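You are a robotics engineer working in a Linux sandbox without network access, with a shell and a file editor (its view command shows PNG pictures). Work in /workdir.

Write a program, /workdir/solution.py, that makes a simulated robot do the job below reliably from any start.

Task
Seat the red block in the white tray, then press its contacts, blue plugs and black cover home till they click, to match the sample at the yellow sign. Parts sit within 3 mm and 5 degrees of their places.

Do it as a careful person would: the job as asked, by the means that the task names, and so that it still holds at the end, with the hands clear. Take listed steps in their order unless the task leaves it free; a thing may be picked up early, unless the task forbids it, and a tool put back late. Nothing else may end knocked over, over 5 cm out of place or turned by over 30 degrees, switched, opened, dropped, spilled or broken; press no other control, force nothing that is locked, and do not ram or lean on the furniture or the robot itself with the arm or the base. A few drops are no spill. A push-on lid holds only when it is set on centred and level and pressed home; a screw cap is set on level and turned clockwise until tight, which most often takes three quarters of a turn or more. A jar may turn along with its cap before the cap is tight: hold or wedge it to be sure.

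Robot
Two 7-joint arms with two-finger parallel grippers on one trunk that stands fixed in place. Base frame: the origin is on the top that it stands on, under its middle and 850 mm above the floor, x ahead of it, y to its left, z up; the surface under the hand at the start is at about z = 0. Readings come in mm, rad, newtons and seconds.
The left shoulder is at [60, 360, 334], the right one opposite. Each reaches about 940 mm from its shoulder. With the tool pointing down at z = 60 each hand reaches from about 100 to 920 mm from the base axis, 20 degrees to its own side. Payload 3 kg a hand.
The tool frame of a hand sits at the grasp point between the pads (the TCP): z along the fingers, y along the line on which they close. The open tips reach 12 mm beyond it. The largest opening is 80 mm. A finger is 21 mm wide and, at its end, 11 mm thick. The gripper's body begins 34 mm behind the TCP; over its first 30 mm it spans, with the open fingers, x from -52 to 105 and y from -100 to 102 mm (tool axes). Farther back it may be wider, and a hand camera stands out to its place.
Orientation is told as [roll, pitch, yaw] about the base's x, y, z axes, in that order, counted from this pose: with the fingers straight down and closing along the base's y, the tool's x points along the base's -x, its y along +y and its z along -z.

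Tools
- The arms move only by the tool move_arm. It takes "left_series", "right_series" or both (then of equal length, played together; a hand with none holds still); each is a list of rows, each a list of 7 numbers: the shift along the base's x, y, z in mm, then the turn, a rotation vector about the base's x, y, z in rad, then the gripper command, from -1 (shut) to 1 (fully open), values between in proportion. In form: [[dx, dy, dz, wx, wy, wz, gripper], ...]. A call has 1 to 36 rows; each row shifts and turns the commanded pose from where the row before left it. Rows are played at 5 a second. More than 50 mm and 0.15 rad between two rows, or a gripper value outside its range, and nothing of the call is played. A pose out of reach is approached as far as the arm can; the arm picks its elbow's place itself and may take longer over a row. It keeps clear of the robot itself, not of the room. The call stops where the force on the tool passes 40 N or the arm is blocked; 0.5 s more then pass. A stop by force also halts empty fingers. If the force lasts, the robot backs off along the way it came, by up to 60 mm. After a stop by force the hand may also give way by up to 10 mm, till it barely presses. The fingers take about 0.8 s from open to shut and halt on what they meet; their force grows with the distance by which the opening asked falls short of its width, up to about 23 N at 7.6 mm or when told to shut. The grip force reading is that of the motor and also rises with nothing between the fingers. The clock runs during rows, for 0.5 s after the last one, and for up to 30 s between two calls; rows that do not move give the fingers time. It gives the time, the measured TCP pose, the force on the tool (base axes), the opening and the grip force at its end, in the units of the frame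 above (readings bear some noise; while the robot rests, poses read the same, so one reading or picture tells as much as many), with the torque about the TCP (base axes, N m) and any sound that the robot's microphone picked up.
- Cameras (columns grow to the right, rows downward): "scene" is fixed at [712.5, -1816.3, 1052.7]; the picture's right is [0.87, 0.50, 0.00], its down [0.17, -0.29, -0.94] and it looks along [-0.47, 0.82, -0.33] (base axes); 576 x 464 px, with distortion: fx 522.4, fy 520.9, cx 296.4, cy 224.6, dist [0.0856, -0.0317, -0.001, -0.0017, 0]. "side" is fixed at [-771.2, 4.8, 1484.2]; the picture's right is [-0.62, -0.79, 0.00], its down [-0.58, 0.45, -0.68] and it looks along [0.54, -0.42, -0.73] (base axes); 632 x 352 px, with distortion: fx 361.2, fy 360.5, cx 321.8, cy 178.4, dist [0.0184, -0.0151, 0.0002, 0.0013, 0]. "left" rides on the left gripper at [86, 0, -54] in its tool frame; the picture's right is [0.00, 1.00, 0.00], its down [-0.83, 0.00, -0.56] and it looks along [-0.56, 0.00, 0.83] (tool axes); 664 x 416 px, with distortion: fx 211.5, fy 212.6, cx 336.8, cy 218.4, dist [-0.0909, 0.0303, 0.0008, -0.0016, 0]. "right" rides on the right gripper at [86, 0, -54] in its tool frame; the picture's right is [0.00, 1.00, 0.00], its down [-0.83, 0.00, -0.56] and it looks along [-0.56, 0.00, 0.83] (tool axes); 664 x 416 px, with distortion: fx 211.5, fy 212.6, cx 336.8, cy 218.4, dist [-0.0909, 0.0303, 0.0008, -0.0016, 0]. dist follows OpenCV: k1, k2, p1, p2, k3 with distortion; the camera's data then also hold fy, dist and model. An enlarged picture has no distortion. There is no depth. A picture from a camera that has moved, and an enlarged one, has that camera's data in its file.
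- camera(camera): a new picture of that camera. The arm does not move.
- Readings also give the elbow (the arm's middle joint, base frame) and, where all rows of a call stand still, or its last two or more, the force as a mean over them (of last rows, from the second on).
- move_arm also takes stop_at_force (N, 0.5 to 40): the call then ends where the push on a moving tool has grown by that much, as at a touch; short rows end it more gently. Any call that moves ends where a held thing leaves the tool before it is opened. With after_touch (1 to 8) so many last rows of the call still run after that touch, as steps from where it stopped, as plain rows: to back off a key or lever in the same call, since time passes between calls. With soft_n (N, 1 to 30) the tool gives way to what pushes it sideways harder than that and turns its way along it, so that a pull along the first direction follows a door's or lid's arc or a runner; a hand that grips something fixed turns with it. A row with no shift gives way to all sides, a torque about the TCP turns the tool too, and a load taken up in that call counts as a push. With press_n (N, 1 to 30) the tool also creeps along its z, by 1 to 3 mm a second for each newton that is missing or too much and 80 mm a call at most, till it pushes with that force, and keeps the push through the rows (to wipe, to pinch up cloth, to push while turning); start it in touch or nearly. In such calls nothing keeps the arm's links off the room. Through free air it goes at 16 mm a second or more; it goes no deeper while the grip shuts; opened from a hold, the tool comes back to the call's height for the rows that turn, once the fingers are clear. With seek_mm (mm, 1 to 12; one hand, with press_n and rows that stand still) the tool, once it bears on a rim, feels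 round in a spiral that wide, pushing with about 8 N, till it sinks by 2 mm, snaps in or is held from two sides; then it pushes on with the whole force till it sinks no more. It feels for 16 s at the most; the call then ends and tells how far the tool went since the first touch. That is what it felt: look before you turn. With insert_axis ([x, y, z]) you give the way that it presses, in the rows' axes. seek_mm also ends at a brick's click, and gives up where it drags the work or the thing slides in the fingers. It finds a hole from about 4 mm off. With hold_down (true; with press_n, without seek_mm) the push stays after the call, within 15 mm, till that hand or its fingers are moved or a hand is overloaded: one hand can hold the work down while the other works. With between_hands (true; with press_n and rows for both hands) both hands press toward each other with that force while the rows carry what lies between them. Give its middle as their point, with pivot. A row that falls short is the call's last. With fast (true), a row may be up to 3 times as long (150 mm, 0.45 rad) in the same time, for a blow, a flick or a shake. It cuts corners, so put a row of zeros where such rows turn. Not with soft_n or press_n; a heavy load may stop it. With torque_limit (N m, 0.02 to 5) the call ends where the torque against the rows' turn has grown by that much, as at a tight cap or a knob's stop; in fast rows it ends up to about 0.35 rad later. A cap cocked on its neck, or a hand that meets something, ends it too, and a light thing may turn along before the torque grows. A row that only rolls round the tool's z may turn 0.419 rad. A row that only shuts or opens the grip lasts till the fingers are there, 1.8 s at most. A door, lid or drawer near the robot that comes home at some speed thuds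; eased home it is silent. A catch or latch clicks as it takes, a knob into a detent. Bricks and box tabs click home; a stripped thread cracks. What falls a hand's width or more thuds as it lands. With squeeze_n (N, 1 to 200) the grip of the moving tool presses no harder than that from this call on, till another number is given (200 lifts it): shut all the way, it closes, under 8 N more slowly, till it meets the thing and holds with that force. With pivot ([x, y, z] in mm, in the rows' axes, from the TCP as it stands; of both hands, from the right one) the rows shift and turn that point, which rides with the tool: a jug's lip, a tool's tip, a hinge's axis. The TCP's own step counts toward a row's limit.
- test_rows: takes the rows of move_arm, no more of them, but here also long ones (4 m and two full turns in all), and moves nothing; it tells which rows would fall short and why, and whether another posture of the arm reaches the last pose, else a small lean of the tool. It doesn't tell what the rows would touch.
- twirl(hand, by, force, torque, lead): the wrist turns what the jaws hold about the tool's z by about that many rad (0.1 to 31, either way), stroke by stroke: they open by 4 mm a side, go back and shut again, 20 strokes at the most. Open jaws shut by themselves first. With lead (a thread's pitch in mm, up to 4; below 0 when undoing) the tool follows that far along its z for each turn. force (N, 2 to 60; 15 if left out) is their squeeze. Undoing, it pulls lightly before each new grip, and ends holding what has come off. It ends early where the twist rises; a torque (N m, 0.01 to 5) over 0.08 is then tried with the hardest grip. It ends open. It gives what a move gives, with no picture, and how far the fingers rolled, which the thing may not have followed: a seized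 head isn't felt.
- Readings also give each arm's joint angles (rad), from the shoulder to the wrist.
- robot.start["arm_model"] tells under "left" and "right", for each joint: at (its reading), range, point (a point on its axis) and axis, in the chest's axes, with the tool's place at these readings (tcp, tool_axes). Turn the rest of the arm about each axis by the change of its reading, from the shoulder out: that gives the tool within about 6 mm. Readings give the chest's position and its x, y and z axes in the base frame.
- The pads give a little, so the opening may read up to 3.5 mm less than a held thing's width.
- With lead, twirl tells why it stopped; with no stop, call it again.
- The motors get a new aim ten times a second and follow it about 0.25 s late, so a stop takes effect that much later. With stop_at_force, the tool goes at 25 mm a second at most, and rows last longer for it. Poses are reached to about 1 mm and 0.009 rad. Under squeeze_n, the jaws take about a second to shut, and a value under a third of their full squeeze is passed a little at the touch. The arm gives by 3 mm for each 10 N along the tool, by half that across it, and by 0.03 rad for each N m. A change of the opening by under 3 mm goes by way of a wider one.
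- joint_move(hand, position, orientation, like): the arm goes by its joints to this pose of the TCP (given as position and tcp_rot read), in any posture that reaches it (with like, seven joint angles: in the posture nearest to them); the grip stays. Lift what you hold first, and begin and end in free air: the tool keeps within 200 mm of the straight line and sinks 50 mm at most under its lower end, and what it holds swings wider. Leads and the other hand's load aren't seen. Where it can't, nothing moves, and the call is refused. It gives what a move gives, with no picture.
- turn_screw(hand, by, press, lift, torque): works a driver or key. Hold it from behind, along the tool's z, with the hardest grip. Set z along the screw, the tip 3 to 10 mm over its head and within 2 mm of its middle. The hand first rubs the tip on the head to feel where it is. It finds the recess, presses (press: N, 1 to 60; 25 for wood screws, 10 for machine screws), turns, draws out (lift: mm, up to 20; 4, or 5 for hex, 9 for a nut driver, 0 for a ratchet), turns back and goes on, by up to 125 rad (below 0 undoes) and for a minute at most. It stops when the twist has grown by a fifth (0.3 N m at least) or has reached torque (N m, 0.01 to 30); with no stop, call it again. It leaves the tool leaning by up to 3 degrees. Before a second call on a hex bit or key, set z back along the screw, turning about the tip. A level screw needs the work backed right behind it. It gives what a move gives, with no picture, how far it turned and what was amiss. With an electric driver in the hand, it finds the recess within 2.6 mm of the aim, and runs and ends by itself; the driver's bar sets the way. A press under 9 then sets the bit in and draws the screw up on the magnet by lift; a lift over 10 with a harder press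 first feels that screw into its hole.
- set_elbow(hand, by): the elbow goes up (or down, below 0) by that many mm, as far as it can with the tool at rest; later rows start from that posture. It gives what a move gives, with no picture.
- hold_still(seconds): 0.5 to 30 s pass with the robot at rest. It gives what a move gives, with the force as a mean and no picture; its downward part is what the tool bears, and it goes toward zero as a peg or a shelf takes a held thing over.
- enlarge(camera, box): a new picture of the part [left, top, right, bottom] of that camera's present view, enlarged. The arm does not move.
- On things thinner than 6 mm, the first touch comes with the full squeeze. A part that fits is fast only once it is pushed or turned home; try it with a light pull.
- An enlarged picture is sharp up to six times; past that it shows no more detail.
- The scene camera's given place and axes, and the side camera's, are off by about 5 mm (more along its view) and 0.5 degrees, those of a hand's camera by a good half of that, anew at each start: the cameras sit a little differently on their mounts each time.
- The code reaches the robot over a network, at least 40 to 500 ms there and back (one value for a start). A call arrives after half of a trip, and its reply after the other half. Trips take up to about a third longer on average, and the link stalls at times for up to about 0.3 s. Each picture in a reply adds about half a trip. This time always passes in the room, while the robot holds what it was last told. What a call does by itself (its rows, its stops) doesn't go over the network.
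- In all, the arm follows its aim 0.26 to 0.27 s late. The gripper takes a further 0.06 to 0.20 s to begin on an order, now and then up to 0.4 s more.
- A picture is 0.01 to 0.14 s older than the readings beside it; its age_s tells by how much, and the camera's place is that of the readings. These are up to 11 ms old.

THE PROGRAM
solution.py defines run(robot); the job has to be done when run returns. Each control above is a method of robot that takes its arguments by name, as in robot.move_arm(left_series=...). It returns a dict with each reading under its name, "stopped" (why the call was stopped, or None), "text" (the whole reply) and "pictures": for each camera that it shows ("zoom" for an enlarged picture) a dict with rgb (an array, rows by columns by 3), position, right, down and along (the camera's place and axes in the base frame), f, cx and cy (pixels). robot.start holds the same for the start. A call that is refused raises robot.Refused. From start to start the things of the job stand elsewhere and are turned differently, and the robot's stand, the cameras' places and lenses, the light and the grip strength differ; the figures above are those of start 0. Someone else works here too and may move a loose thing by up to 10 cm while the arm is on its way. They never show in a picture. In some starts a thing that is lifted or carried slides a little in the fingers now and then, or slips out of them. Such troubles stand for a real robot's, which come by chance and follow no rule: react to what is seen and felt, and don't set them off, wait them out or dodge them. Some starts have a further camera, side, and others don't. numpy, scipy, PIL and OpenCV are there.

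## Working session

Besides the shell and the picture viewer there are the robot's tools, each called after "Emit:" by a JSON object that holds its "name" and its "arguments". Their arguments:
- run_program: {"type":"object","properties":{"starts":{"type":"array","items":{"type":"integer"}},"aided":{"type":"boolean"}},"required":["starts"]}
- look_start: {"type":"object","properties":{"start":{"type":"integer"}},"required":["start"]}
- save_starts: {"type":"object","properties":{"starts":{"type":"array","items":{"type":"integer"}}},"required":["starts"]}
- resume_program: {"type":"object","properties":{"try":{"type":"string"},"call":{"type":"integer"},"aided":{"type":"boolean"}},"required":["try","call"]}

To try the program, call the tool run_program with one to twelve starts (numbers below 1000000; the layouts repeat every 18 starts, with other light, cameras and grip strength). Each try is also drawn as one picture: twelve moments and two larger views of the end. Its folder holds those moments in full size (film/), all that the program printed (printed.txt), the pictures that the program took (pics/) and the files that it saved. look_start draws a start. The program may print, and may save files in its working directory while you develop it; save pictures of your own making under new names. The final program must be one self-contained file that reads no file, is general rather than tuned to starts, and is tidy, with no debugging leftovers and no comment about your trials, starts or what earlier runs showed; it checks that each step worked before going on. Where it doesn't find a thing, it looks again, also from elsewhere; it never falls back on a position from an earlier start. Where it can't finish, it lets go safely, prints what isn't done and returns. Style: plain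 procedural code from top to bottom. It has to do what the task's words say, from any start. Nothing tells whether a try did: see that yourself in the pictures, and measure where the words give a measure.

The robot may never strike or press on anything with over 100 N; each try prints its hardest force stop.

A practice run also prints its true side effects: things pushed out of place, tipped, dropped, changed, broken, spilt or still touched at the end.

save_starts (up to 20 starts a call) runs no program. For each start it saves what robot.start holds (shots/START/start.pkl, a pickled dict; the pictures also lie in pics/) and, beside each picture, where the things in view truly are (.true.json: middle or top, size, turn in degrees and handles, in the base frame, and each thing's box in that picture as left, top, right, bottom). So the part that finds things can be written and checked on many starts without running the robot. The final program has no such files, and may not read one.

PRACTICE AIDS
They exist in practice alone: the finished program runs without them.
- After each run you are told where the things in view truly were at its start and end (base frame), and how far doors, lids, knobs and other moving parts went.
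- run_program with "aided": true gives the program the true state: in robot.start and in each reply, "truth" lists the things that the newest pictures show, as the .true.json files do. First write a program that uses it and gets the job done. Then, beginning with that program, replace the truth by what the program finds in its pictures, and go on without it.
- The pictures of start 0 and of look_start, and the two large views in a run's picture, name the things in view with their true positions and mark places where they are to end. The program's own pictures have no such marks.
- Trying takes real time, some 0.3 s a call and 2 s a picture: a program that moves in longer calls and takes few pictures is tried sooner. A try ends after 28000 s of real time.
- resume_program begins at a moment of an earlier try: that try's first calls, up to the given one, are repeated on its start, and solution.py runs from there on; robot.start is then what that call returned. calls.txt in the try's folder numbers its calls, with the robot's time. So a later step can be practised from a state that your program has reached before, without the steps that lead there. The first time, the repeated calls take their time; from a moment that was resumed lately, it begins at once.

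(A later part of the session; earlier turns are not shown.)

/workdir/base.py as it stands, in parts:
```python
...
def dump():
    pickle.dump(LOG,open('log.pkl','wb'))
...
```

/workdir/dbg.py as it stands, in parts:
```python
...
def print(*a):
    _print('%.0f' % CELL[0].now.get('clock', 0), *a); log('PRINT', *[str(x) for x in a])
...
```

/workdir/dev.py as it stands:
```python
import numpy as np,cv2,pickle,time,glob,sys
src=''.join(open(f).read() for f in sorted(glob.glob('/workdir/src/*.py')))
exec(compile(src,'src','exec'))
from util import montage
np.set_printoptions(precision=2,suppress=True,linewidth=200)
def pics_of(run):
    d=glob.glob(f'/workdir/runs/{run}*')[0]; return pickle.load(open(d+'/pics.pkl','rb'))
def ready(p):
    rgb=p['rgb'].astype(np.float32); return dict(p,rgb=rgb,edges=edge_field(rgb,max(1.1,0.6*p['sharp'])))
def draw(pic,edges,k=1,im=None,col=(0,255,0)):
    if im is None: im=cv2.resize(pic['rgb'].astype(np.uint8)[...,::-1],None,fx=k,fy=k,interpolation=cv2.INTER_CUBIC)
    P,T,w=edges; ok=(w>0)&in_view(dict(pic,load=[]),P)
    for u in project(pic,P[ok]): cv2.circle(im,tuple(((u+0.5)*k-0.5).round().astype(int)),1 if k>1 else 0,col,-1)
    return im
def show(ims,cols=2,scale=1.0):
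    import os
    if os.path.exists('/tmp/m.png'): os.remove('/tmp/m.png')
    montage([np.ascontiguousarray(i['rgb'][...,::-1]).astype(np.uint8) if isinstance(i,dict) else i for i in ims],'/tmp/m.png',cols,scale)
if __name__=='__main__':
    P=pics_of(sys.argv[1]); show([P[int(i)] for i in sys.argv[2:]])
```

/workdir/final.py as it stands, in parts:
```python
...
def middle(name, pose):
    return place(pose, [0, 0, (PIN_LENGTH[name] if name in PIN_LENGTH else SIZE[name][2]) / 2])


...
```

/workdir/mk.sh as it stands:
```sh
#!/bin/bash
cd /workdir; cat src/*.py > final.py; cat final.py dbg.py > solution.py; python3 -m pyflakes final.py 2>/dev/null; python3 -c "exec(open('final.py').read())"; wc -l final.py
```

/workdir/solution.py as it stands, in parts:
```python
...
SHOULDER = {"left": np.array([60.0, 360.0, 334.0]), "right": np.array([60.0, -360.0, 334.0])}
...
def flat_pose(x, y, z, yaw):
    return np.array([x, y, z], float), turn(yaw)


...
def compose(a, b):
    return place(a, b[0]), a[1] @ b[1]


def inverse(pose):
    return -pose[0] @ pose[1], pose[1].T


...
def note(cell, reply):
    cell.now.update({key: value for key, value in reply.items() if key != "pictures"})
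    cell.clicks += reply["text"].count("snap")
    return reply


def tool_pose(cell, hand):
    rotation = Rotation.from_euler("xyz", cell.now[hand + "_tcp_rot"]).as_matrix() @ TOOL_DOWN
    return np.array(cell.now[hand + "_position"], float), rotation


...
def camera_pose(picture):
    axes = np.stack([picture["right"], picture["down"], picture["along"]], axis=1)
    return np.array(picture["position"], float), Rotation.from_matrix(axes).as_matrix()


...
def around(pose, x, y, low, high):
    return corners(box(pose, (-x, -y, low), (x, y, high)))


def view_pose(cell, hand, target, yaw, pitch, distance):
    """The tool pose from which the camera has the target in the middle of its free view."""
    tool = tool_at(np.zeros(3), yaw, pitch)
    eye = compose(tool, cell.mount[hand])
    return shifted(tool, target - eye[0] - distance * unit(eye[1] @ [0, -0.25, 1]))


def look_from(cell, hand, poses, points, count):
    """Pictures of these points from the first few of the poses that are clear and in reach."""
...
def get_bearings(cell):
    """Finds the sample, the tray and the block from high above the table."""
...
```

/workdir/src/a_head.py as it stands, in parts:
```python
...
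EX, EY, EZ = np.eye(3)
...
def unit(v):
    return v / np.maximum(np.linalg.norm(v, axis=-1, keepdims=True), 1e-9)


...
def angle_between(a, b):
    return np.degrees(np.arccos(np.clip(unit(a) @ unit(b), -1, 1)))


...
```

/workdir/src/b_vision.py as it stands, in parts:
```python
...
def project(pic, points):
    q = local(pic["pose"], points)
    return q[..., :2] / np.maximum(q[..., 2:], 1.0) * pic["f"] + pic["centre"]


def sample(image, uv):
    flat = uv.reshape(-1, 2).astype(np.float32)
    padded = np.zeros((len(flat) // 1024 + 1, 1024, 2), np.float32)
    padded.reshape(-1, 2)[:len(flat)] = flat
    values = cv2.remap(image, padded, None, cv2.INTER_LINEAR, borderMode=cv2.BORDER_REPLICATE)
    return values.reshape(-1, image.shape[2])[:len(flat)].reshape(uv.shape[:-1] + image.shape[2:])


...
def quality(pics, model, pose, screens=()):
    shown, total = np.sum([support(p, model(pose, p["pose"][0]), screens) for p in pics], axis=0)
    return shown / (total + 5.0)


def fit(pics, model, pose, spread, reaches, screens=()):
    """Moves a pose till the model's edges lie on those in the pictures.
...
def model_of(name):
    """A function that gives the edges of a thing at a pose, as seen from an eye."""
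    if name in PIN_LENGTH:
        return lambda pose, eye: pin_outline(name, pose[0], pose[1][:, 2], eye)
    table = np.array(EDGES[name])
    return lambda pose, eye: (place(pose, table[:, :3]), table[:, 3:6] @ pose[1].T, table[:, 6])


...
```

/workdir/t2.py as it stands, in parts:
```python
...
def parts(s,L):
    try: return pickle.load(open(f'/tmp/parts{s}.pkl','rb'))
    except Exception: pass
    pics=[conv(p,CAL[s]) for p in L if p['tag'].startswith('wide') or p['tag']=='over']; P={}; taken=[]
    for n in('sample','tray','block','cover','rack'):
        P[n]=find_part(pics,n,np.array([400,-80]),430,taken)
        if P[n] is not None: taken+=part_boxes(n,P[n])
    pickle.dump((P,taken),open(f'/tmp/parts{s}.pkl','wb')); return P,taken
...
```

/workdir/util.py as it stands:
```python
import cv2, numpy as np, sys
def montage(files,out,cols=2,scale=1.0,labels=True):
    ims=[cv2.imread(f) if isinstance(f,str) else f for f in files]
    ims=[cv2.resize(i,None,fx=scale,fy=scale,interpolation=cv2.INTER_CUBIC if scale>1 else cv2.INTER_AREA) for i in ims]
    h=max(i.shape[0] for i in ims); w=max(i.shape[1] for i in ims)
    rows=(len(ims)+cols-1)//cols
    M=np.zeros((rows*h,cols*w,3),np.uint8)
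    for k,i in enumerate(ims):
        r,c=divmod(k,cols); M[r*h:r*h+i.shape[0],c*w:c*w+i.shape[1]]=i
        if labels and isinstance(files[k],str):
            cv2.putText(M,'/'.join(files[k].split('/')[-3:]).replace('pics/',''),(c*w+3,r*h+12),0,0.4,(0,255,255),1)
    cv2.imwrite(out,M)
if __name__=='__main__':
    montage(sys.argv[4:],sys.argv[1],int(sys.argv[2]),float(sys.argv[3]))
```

```bash
cd /workdir; cat runs/012_start3/printed.txt | cut -c1-170; cat runs/010_start3/pics/*zoom.json 2>/dev/null | head -30; ls runs/010_start3 runs/010_start3/pics | head -20
```

```text
[-184.9  322.8    1.3] 0 e [-1.   0.4  1.7] [-6.3  1.2  4.1] cam [-1.7  0.3  1.7] [-3.8  3.5  0.4]
[0. 0. 0.] 0 e [-0.8  0.2  1.7] [-4.7  2.5  0.1] cam [-1.7  0.2  1.7] [-3.8  3.7 -0.3]
[  0.   0. -30.] 0 e [ 0.3 -0.3  0.6] [1.5 1.3 0.1] cam [-0.2 -0.4  1.1] [ 4.8  1.8 -0.3]
[  0.   0. -10.] 1 e [-0.3  0.3  1.6] [4.3 1.  0.1] cam [-1.1  0.3  1.8] [ 5.4  1.5 -0.2]
[ 1. -1. -3.] 1 e [-0.9  0.4  0.8] [4.3 1.  0.1] cam [-1.6  0.4  1.3] [ 4.8  1.6 -0.3]
[0. 0. 0.] 0 e [0.1 0.8 1.2] [ 1.3  4.  -1.9] cam [-0.7  0.7  1.3] [ 2.   4.7 -1.9]
[-151.  -99.   -7.] 0 e [0.6 0.  1.1] [ 5.3 -0.8 -0.2] cam [0.3 0.1 1.1] [5.6 0.1 1.3]
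[0. 0. 0.] 0 e [0.7 0.1 1.1] [ 4.5 -0.3  1.8] cam [0.3 0.2 1.1] [5.5 0.1 1.7]
[  0.   0. -30.] 0 e [-0.9 -0.1  1.7] [ 4.5 -0.3  1.8] cam [-1.2  0.   1.8] [5.5 0.3 2. ]
[  0.   0. -10.] 1 e [0.4 0.4 1. ] [ 4.5 -0.3  1.8] cam [-0.2  0.4  1.2] [5.6 0.3 1.7]
[ 1. -1. -3.] 1 e [-0.3 -0.1  0.7] [ 4.5 -0.3  1.8] cam [-0.6  0.   0.7] [5.5 0.4 1.6]
[0. 0. 0.] 0 e [-0.3  0.   0.8] [ 1.5  2.7 -0.2] cam [-0.6  0.   0.7] [ 2.5  3.2 -0.2]
[249. -99.   3.] 0 e [-0.2  1.6  0.6] [ 0.2  3.6 -3.6] cam [-0.8  1.8  0.6] [ 0.6  2.3 -2.5]
[0. 0. 0.] 0 e [-0.6  1.9  0.7] [ 1.2  1.9 -1.6] cam [-0.9  1.8  0.6] [ 0.6  2.2 -2.1]
[  0.   0. -30.] 0 e [-1.   1.4  1.7] [-0.5  0.9 -1.6] cam [-1.4  1.2  1.8] [-0.   2.5 -2.1]
[  0.   0. -10.] 1 e [0.3 0.3 1.1] [ 1.2  1.9 -1.6] cam [-0.2 -0.   1. ] [ 0.4  2.3 -2.2]
[ 1. -1. -3.] 1 e [0.5 0.6 1.2] [ 1.2  1.9 -1.6] cam [0.2 0.7 1. ] [ 0.4  2.3 -1.9]
[0. 0. 0.] 0 e [-0.6  0.2  0.6] [-0.5 -1.3 -3.6] cam [-0.6  0.3  0.8] [ 0.3 -2.2 -4. ]
[-101.  201.   43.] 0 e [0.2 0.2 0. ] [ 3.1 -2.6  3.5] cam [-0.6  0.1  0.4] [4.5 0.2 0.9]
[0. 0. 0.] 0 e [0.4 0.  0.1] [ 3.6 -0.4  0.5] cam [-0.6 -0.   0.3] [4.6 0.4 0.1]
[  0.   0. -30.] 0 e [-0.3  1.4  0.3] [ 3.6 -0.4  0.5] cam [-1.1  1.5  0.4] [4.6 0.2 0.4]
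[  0.   0. -10.] 1 e [ 0.6 -0.4  0.7] [ 2.3 -1.9 -1.5] cam [-0.3  0.2  0.9] [ 4.4 -0.   0.1]
[ 1. -1. -3.] 1 e [-0.6  0.3  0.3] [ 3.6 -0.4  0.5] cam [-1.3  0.3  0.6] [5.2 0.4 0.4]
[0. 0. 0.] 0 e [-0.6  0.2  0.4] [ 0.6  2.6 -1.5] cam [-1.3  0.3  0.6] [ 2.2  3.4 -1.7]
{"position": [364.2, -86.7, 478.6], "right": [-0.7073, 0.7069, -0.0018], "down": [0.6631, 0.6642, 0.345], "along": [0.2451, 0.2429, -0.9385], "f": 273.1, "cx": 327.5, "cy": 303.2, "age_s": 0.042}{"position": [375.2, 71.6, 210.9], "right": [0.1231, 0.9924, -0.0002], "down": [0.8227, -0.1019, 0.5593], "along": [0.5551, -0.069, -0.8289], "f": 384.6, "cx": 308.8, "cy": 356.3, "age_s": 0.025}{"position": [442.4, 102.8, 240.5], "right": [-0.9989, -0.0461, 0.0053], "down": [-0.0455, 0.996, 0.077], "along": [-0.0088, 0.0766, -0.9971], "f": 444.2, "cx": 332.6, "cy": 328.3, "age_s": 0.037}{"position": [508.5, 78.2, 202.3], "right": [0.2196, -0.9756, 0.0035], "down": [-0.8088, -0.18, 0.5599], "along": [-0.5456, -0.1258, -0.8286], "f": 383.7, "cx": 325.3, "cy": 359.9, "age_s": 0.032}{"position": [457.7, 6.5, 182.2], "right": [-0.9753, -0.2212, 0.0045], "down": [-0.1804, 0.8068, 0.5625], "along": [-0.128, 0.5478, -0.8267], "f": 316.8, "cx": 348.7, "cy": 351.0, "age_s": 0.032}{"position": [310.6, 133.6, 388.8], "right": [-0.7998, 0.6003, -0.0036], "down": [0.5972, 0.7963, 0.0959], "along": [0.0604, 0.0746, -0.9954], "f": 332.1, "cx": 452.9, "cy": 308.3, "age_s": 0.019}{"position": [437.1, -124.6, 391.3], "right": [-0.797, 0.6039, 0.0083], "down": [0.5501, 0.72, 0.423], "along": [0.2494, 0.3417, -0.9061], "f": 297.4, "cx": 232.0, "cy": 332.1, "age_s": 0.039}{"position": [236.3, 19.2, 390.4], "right": [-0.7933, 0.6088, -0.0059], "down": [0.5489, 0.7194, 0.4257], "along": [0.2634, 0.3345, -0.9048], "f": 293.9, "cx": 422.0, "cy":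 323.6, "age_s": 0.022}{"position": [512.0, -11.9, 387.3], "right": [-0.7892, 0.6142, 0.0019], "down": [0.6121, 0.7862, 0.0845], "along": [0.0504, 0.0678, -0.9964], "f": 330.7, "cx": 217.1, "cy": 311.0, "age_s": 0.049}{"position": [233.2, 229.3, 265.4], "right": [-0.7138, 0.7003, -0.0005], "down": [0.7003, 0.7138, 0.0071], "along": [0.0053, 0.0047, -1.0], "f": 827.5, "cx": 330.0, "cy": 430.8, "age_s": 0.046}{"position": [134.2, 232.8, 257.4], "right": [0.5709, 0.8209, 0.0046], "down": [0.6796, -0.4757, 0.5585], "along": [0.4607, -0.3157, -0.8296], "f": 488.8, "cx": 304.8, "cy": 364.6, "age_s": 0.043}{"position": [470.5, -144.3, 208.4], "right": [-0.9872, 0.1592, -0.0001], "down": [0.1319, 0.8178, 0.5601], "along": [0.0892, 0.553, -0.8284], "f": 497.1, "cx": 626.7, "cy": 369.2, "age_s": 0.04}{"position": [554.6, -180.9, 211.1], "right": [-0.9861, 0.1663, 0.0004], "down": [0.1376, 0.8149, 0.5631], "along": [0.0933, 0.5553, -0.8264], "f": 567.0, "cx": 329.2, "cy": 323.7, "age_s": 0.032}{"position": [474.7, 39.3, 193.7], "right": [-0.6263, -0.7796, 0.0004], "down": [-0.6423, 0.5162, 0.5666], "along": [-0.4419, 0.3547, -0.824], "f": 397.3, "cx": 336.4, "cy": 423.0, "age_s": 0.04}{"position": [515.3, 10.3, 139.0], "right": [-0.6266, -0.7792, 0.0049], "down": [-0.6438, 0.5213, 0.5601], "along": [-0.4391, 0.3479, -0.8284], "f": 510.7, "cx": 330.5, "cy": 57.4, "age_s": 0.037}{"position": [553.5, 93.4, 209.3], "right": [-0.6253, -0.7804, 0.0013], "down": [-0.643, 0.5162, 0.5659], "along": [-0.4423, 0.353, -0.8245], "f": 470.5, "cx": 52.2, "cy": 371.3, "age_s": 0.025}{"position": [515.7, 6.9, 207.2], "right": [-0.6261, -0.7798, 0.0006], "down": [-0.6426, 0.5164, 0.5661], "along": [-0.4417, 0.354, -0.8244], "f": 548.3, "cx": 334.9, "cy": 316.7, "age_s": 0.039}{"position": [308.3, 40.8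, 211.3], "right": [-0.2635, -0.9647, -0.0002], "down": [-0.7974, 0.2176, 0.5628], "along": [-0.5429, 0.1485, -0.8266], "f": 694.2, "cx": -22.5, "cy": 399.5, "age_s": 0.029}{"position": [304.0, -53.5, 207.7], "right": [-0.2568, -0.9664, 0.0013], "down": [-0.7983, 0.2128, 0.5635], "along": [-0.5448, 0.1437, -0.8261], "f": 730.2, "cx": 353.9, "cy": 336.4, "age_s": 0.037}{"position": [550.4, -7.1, 167.5], "right": [-0.6267, -0.7792, 0.0012], "down": [-0.6425, 0.5177, 0.5649], "along": [-0.4409, 0.3533, -0.8251], "f": 678.0, "cx": 283.0, "cy": 62.3, "age_s": 0.049}{"position": [552.1, -4.3, 151.6], "right": [-0.6244, -0.7811, 0.0004], "down": [-0.5745, 0.4595, 0.6774], "along": [-0.5292, 0.4228, -0.7357], "f": 584.7, "cx": 275.1, "cy": 106.9, "age_s": 0.037}{"position": [559.1, -12.4, 127.9], "right": [-0.63, -0.7766, 0.0064], "down": [-0.4247, 0.3515, 0.8344], "along": [-0.6502, 0.5229, -0.5513], "f": 551.6, "cx": 274.4, "cy": 138.1, "age_s": 0.042}{"position": [545.6, 0.5, 164.3], "right": [-0.623, -0.7823, -0.0037], "down": [-0.6587, 0.5219, 0.5418], "along": [-0.4219, 0.34, -0.8405], "f": 641.2, "cx": 276.0, "cy": 68.1, "age_s": 0.044}{"position": [611.7, -18.9, 208.9], "right": [-0.7074, -0.7068, 0.001], "down": [-0.5826, 0.5838, 0.5655], "along": [-0.4003, 0.3995, -0.8248], "f": 591.8, "cx": 37.6, "cy": 381.3, "age_s": 0.045}{"position": [566.0, -95.0, 208.0], "right": [-0.7071, -0.7071, 0.001], "down": [-0.5829, 0.5836, 0.5654], "along": [-0.4005, 0.3992, -0.8248], "f": 649.7, "cx": 320.8, "cy": 323.4, "age_s": 0.02}{"position": [530.0, 11.1, 167.6], "right": [-0.6257, -0.78, -0.0012], "down": [-0.6508, 0.5213, 0.5521], "along": [-0.43, 0.3462, -0.8339], "f": 534.6, "cx": 282.7, "cy": 136.3, "age_s": 0.045}{"position": [480.1, -124.0, 207.2], "right": [-0.7053, -0.7089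, 0.0052], "down": [-0.5818, 0.5829, 0.5672], "along": [-0.4052, 0.397, -0.8236], "f": 587.1, "cx": 31.2, "cy": 381.5, "age_s": 0.035}{"position": [431.2, -203.9, 209.6], "right": [-0.7046, -0.7096, 0.0033], "down": [-0.5856, 0.5841, 0.5621], "along": [-0.4009, 0.3941, -0.827], "f": 645.7, "cx": 335.6, "cy": 327.2, "age_s": 0.036}{"position": [515.6, -146.8, 209.1], "right": [-0.7109, -0.7033, 0.0043], "down": [-0.5803, 0.5901, 0.5614], "along": [-0.3973, 0.3966, -0.8275], "f": 596.6, "cx": 35.4, "cy": 374.9, "age_s": 0.034}{"position": [467.5, -224.3, 208.0], "right": [-0.7058, -0.7084, -0.0035], "down": [-0.5866, 0.5816, 0.5635], "along": [-0.3972, 0.3998, -0.826], "f": 650.3, "cx": 325.8, "cy": 323.3, "age_s": 0.036}{"position": [509.2, 26.7, 169.0], "right": [-0.6252, -0.7804, -0.0006], "down": [-0.6528, 0.5225, 0.5486], "along": [-0.4278, 0.3434, -0.8362], "f": 415.6, "cx": 291.5, "cy": 198.1, "age_s": 0.049}{"position": [338.7, 67.1, 132.5], "right": [-0.1105, 0.9939, 0.0021], "down": [0.5521, 0.0597, 0.8317], "along": [0.8264, 0.0931, -0.5553], "f": 403.0, "cx": 359.3, "cy": 219.8, "age_s": 0.029}{"position": [497.3, 11.2, 162.2], "right": [-0.8116, -0.5842, 0.0011], "down": [-0.4684, 0.6521, 0.5962], "along": [-0.3491, 0.4834, -0.8029], "f": 374.1, "cx": 321.9, "cy": 218.0, "age_s": 0.024}{"position": [493.0, 13.0, 162.2], "right": [-0.8118, -0.5839, -0.0003], "down": [-0.4754, 0.6605, 0.581], "along": [-0.3391, 0.4718, -0.8138], "f": 362.8, "cx": 328.5, "cy": 218.7, "age_s": 0.023}{"position": [516.7, 22.9, 163.9], "right": [-0.6311, -0.7756, 0.005], "down": [-0.6119, 0.5018, 0.6113], "along": [-0.4767, 0.3827, -0.7914], "f": 417.3, "cx": 286.2, "cy": 201.3, "age_s": 0.038}{"position": [564.4, -26.9, 212.3], "right": [-0.7057, -0.7085, 0.005], "down": [-0.5805,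 0.5823, 0.5691], "along": [-0.4061, 0.3987, -0.8223], "f": 605.0, "cx": 31.4, "cy": 389.4, "age_s": 0.046}{"position": [513.2, -103.8, 208.1], "right": [-0.7107, -0.7034, -0.0051], "down": [-0.5855, 0.5875, 0.5587], "along": [-0.3899, 0.4001, -0.8294], "f": 639.5, "cx": 322.8, "cy": 327.7, "age_s": 0.047}{"position": [395.7, -21.2, 169.7], "right": [-0.7831, 0.622, 0.0025], "down": [0.5212, 0.6538, 0.5486], "along": [0.3395, 0.4309, -0.8361], "f": 681.2, "cx": 269.4, "cy": 56.8, "age_s": 0.03}{"position": [381.6, -36.5, 131.4], "right": [-0.7772, 0.6292, 0.0016], "down": [0.3406, 0.4187, 0.8418], "along": [0.529, 0.6549, -0.5397], "f": 590.8, "cx": 274.1, "cy": 132.9, "age_s": 0.045}{"position": [391.7, -24.4, 168.3], "right": [-0.7805, 0.6251, 0.0009], "down": [0.5071, 0.6323, 0.5857], "along": [0.3655, 0.4577, -0.8105], "f": 693.5, "cx": 273.6, "cy": 64.5, "age_s": 0.049}{"position": [396.0, -19.5, 166.8], "right": [-0.7798, 0.626, 0.0036], "down": [0.5156, 0.639, 0.5709], "along": [0.3551, 0.447, -0.821], "f": 655.5, "cx": 276.6, "cy": 73.6, "age_s": 0.019}{"position": [399.6, -16.0, 168.5], "right": [-0.7798, 0.626, 0.0063], "down": [0.5312, 0.6563, 0.5358], "along": [0.3313, 0.4212, -0.8443], "f": 660.2, "cx": 276.2, "cy": 67.8, "age_s": 0.018}{"position": [383.0, -36.4, 128.0], "right": [-0.7828, 0.6222, -0.0018], "down": [0.3196, 0.4046, 0.8568], "along": [0.5339, 0.6702, -0.5156], "f": 578.2, "cx": 273.9, "cy": 141.6, "age_s": 0.04}{"position": [395.5, -22.0, 170.0], "right": [-0.7775, 0.6288, 0.0019], "down": [0.5192, 0.6403, 0.5661], "along": [0.3547, 0.4411, -0.8244], "f": 687.6, "cx": 269.0, "cy": 67.5, "age_s": 0.035}{"position": [323.9, 78.3, 226.0], "right": [-0.7046, -0.7096, 0.0044], "down": [-0.6556, 0.6533, 0.3789], "along": [-0.2717, 0.264, -0.9254],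 "f": 659.7, "cx": 636.3, "cy": 296.5, "age_s": 0.031}{"position": [401.3, 125.8, 224.3], "right": [-0.7115, -0.7027, -0.0033], "down": [-0.6496, 0.6561, 0.3841], "along": [-0.2678, 0.2754, -0.9233], "f": 692.9, "cx": 329.1, "cy": 234.1, "age_s": 0.045}{"position": [230.8, 104.4, 388.9], "right": [-0.797, 0.6041, 0.0003], "down": [0.5798, 0.7648, 0.281], "along": [0.1695, 0.2242, -0.9597], "f": 315.7, "cx": 472.0, "cy": 323.8, "age_s": 0.041}{"position": [518.1, -96.1, 390.4], "right": [-0.7955, 0.6059, 0.0015], "down": [0.5887, 0.7724, 0.2383], "along": [0.1433, 0.1904, -0.9712], "f": 319.3, "cx": 183.1, "cy": 322.0, "age_s": 0.043}{"position": [325.1, -79.3, 391.5], "right": [-0.7919, 0.6106, 0.0065], "down": [0.5379, 0.6923, 0.481], "along": [0.2892, 0.3844, -0.8767], "f": 261.0, "cx": 321.9, "cy": 312.3, "age_s": 0.038}{"position": [422.5, 89.3, 387.8], "right": [-0.7967, 0.6044, 0.0024], "down": [0.6044, 0.7965, 0.0211], "along": [0.0109, 0.0182, -0.9998], "f": 344.9, "cx": 343.2, "cy": 312.3, "age_s": 0.018}{"position": [267.9, -98.2, 209.8], "right": [-0.496, 0.8683, 0.0025], "down": [0.7209, 0.4103, 0.5585], "along": [0.484, 0.2789, -0.8294], "f": 624.7, "cx": 632.4, "cy": 376.6, "age_s": 0.044}{"position": [295.3, -183.8, 207.8], "right": [-0.5055, 0.8629, -0.0046], "down": [0.7111, 0.4195, 0.5643], "along": [0.4888, 0.282, -0.8256], "f": 659.7, "cx": 324.0, "cy": 331.3, "age_s": 0.032}runs/010_start3:
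calls.txt
film
film.png
pics
pics.pkl
printed.txt
solution.py
trace.txt

runs/010_start3/pics:
000_left.json
000_left.png
000_right.json
000_right.png
000_scene.json
000_scene.png
000_side.json
000_side.png
005_zoom.json
```

```bash
cd /workdir; cat > x3.py <<'EOF'

def run(robot):
    cell = SimpleNamespace(robot=robot, now={}, clicks=0, opening={"left": 80.0, "right": 80.0}, hand="right", mount={},
                           correction={}, load={}, parts={}, pins=[], seated={}, joined=False, area=None, lost=None,
                           empty=[], surveys=0)
    note(cell, robot.start)
    for hand in SHOULDER:
        cell.mount[hand] = compose(inverse(tool_pose(cell, hand)), camera_pose(robot.start["pictures"][hand]))
    get_bearings(cell)
    cell.parts['rack']=flat_pose(397,-72,0,138); cell.parts['cover']=flat_pose(348,129,0,-135)
    for k,xy,yaws in (('gold',(504,-35),(135,45)),('silver',(222,-30),(170,120)),('blue',(333,198),(150,100))):
        pose=flat_pose(*xy,0,0); t=middle(k,pose)
        for yaw,pitch,d in ((yaws[0],0,190),(yaws[1],0,190),(yaws[0],-32,230),(yaws[1],-32,230),(yaws[0],-42,300)):
            look_from(cell,'right',[view_pose(cell,'right',t,yaw,pitch,d)],around(pose,14,14,-4,46),1)
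    pickle.dump(PICS, open('pics.pkl', 'wb'))
EOF
./mk.sh; cat x3.py >> solution.py
```

```text
1236 final.py
```

Emit:
{"name": "run_program", "arguments": {"starts": [3], "aided": true}}

```text
start 3: the program ran to its end; ended at 82 s after 58 calls; force stops 0; side effects: none; picture: runs/013_start3/film.png
truly, at the start (base frame, mm): white tray middle [448.0, 63.0, 12.0], turned 141.0 degrees; red block middle [569.0, -93.0, 12.0], turned 81.0 degrees; silver contact middle [371.0, -142.0, 21.0], turned 174.0 degrees; gold contact middle [504.0, -35.0, 21.0], turned -54.0 degrees; silver contact middle [454.0, -44.0, 21.0], turned -135.0 degrees; blue plug middle [290.0, 56.0, 19.0], turned -87.0 degrees; blue plug middle [333.0, 198.0, 19.0], turned 163.0 degrees; silver contact middle [407.0, -162.0, 21.0], turned 88.0 degrees; silver contact middle [222.0, -30.0, 21.0], turned -116.0 degrees; gold contact middle [373.0, -80.0, 24.0], turned -155.0 degrees; black cover middle [348.0, 129.0, 10.0], turned -135.0 degrees; hopper lid middle [539.0, -470.0, 140.0], turned to -0.0 degrees (shut 0.0, open 112.0); backlight button middle [653.0, -455.0, 34.0], slid to -0.0 (shut 0.0, open 4.0); contact rack middle [397.0, -72.0, 10.0], turned 138.0 degrees
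truly, at the end (base frame, mm): white tray middle [448.0, 63.0, 12.0], turned 141.0 degrees; red block middle [569.0, -93.0, 12.0], turned 81.0 degrees; silver contact middle [371.0, -142.0, 21.0], turned 174.0 degrees; gold contact middle [504.0, -35.0, 21.0], turned -54.0 degrees; silver contact middle [454.0, -44.0, 21.0], turned -135.0 degrees; blue plug middle [290.0, 56.0, 19.0], turned -87.0 degrees; blue plug middle [333.0, 198.0, 19.0], turned 163.0 degrees; silver contact middle [407.0, -162.0, 21.0], turned 88.0 degrees; silver contact middle [222.0, -30.0, 21.0], turned -116.0 degrees; gold contact middle [373.0, -80.0, 24.0], turned -155.0 degrees; black cover middle [348.0, 129.0, 10.0], turned -135.0 degrees; contact rack middle [397.0, -72.0, 10.0], turned 138.0 degrees
truly, parts that move: hopper lid turns from 0 (shut) to 112 (open) degrees: -0 at the start, -0 to -0 on the way, -0 at the end; backlight button slides from 0 (shut) to 4 (open) mm: -0 at the start, -0 to -0 on the way, -0 at the end
```

```bash
cd /workdir; grep -c photo runs/013_start3/trace.txt; grep -A1 noway runs/013_start3/trace.txt | head; cat > t4.py <<'EOF'
from dev import *
P=[ready(p) for p in pics_of('013_start3')][5:]
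ims=[]
for k,xy in (('gold',(504,-35)),('silver',(222,-30)),('blue',(333,198))):
    pose=flat_pose(*xy,0,0)
    Q=[p for p in P if np.linalg.norm(project(p,middle(k,pose))-np.array(p['rgb'].shape[1::-1])/2)<120]
    pose=fit(Q,model_of(k),pose,(3,3,0.01,0.01,0.01,0.01),(2,1.5,1,.7))
    print(k,len(Q),pose[0],[round(float(quality([q],model_of(k),pose)),2) for q in Q])
    for p in (Q[0],Q[-1]):
        s=unit(p['pose'][0]-middle(k,pose)); side=unit(np.cross(EZ,s)); print(' elev',90-angle_between(s,EZ))
        K=13; hh,ss=np.meshgrid(np.arange(48,-5,-1/K),np.arange(-8,8,1/K),indexing='ij')
        im=sample(p['rgb'],project(p,pose[0]+hh[...,None]*EZ+ss[...,None]*side))
        im=np.ascontiguousarray((255*(im/255)**0.7)[...,::-1].astype(np.uint8))
        pts,T,w=model_of(k)(pose,p['pose'][0]); n=np.cross(side,EZ); e=p['pose'][0]
        for q in pts[w>0]:
            t=((pose[0]-e)@n)/((q-e)@n); x=e+t*(q-e)-pose[0]
            cv2.circle(im,(int((x@side+8)*K),int((48-x[2])*K)),1,(0,255,0),-1)
        for h in range(0,46,5): cv2.putText(im,str(h),(0,int((48-h)*K)+4),0,0.35,(0,0,255),1)
        ims.append(im)
show(ims,6)
EOF
python3 t4.py
```

```text
19
  61.8   noway r <261.9 -99.0 162.3|120.0 -32.0 0.0> strain 1.02
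  64.2   play r 3  <383.9 -60.0 177.0|170.0 -42.2 -0.3> err [-0.5 -1.4 -2.1] F [-0.8  0.6  0.2] w 79.60 
gold 5 [503.09 -35.2    0.  ] [0.69, 0.72, 0.7, 0.71, 0.67]
 elev 70.2604309338842
 elev 28.057487595187744
silver 4 [220.71 -30.08   0.  ] [0.66, 0.53, 0.57, 0.57]
 elev 70.18773752666849
 elev 27.907338055458624
blue 5 [332.84 197.78   0.  ] [0.68, 0.67, 0.76, 0.77, 0.75]
 elev 70.90682091952493
 elev 28.13580258815037
```

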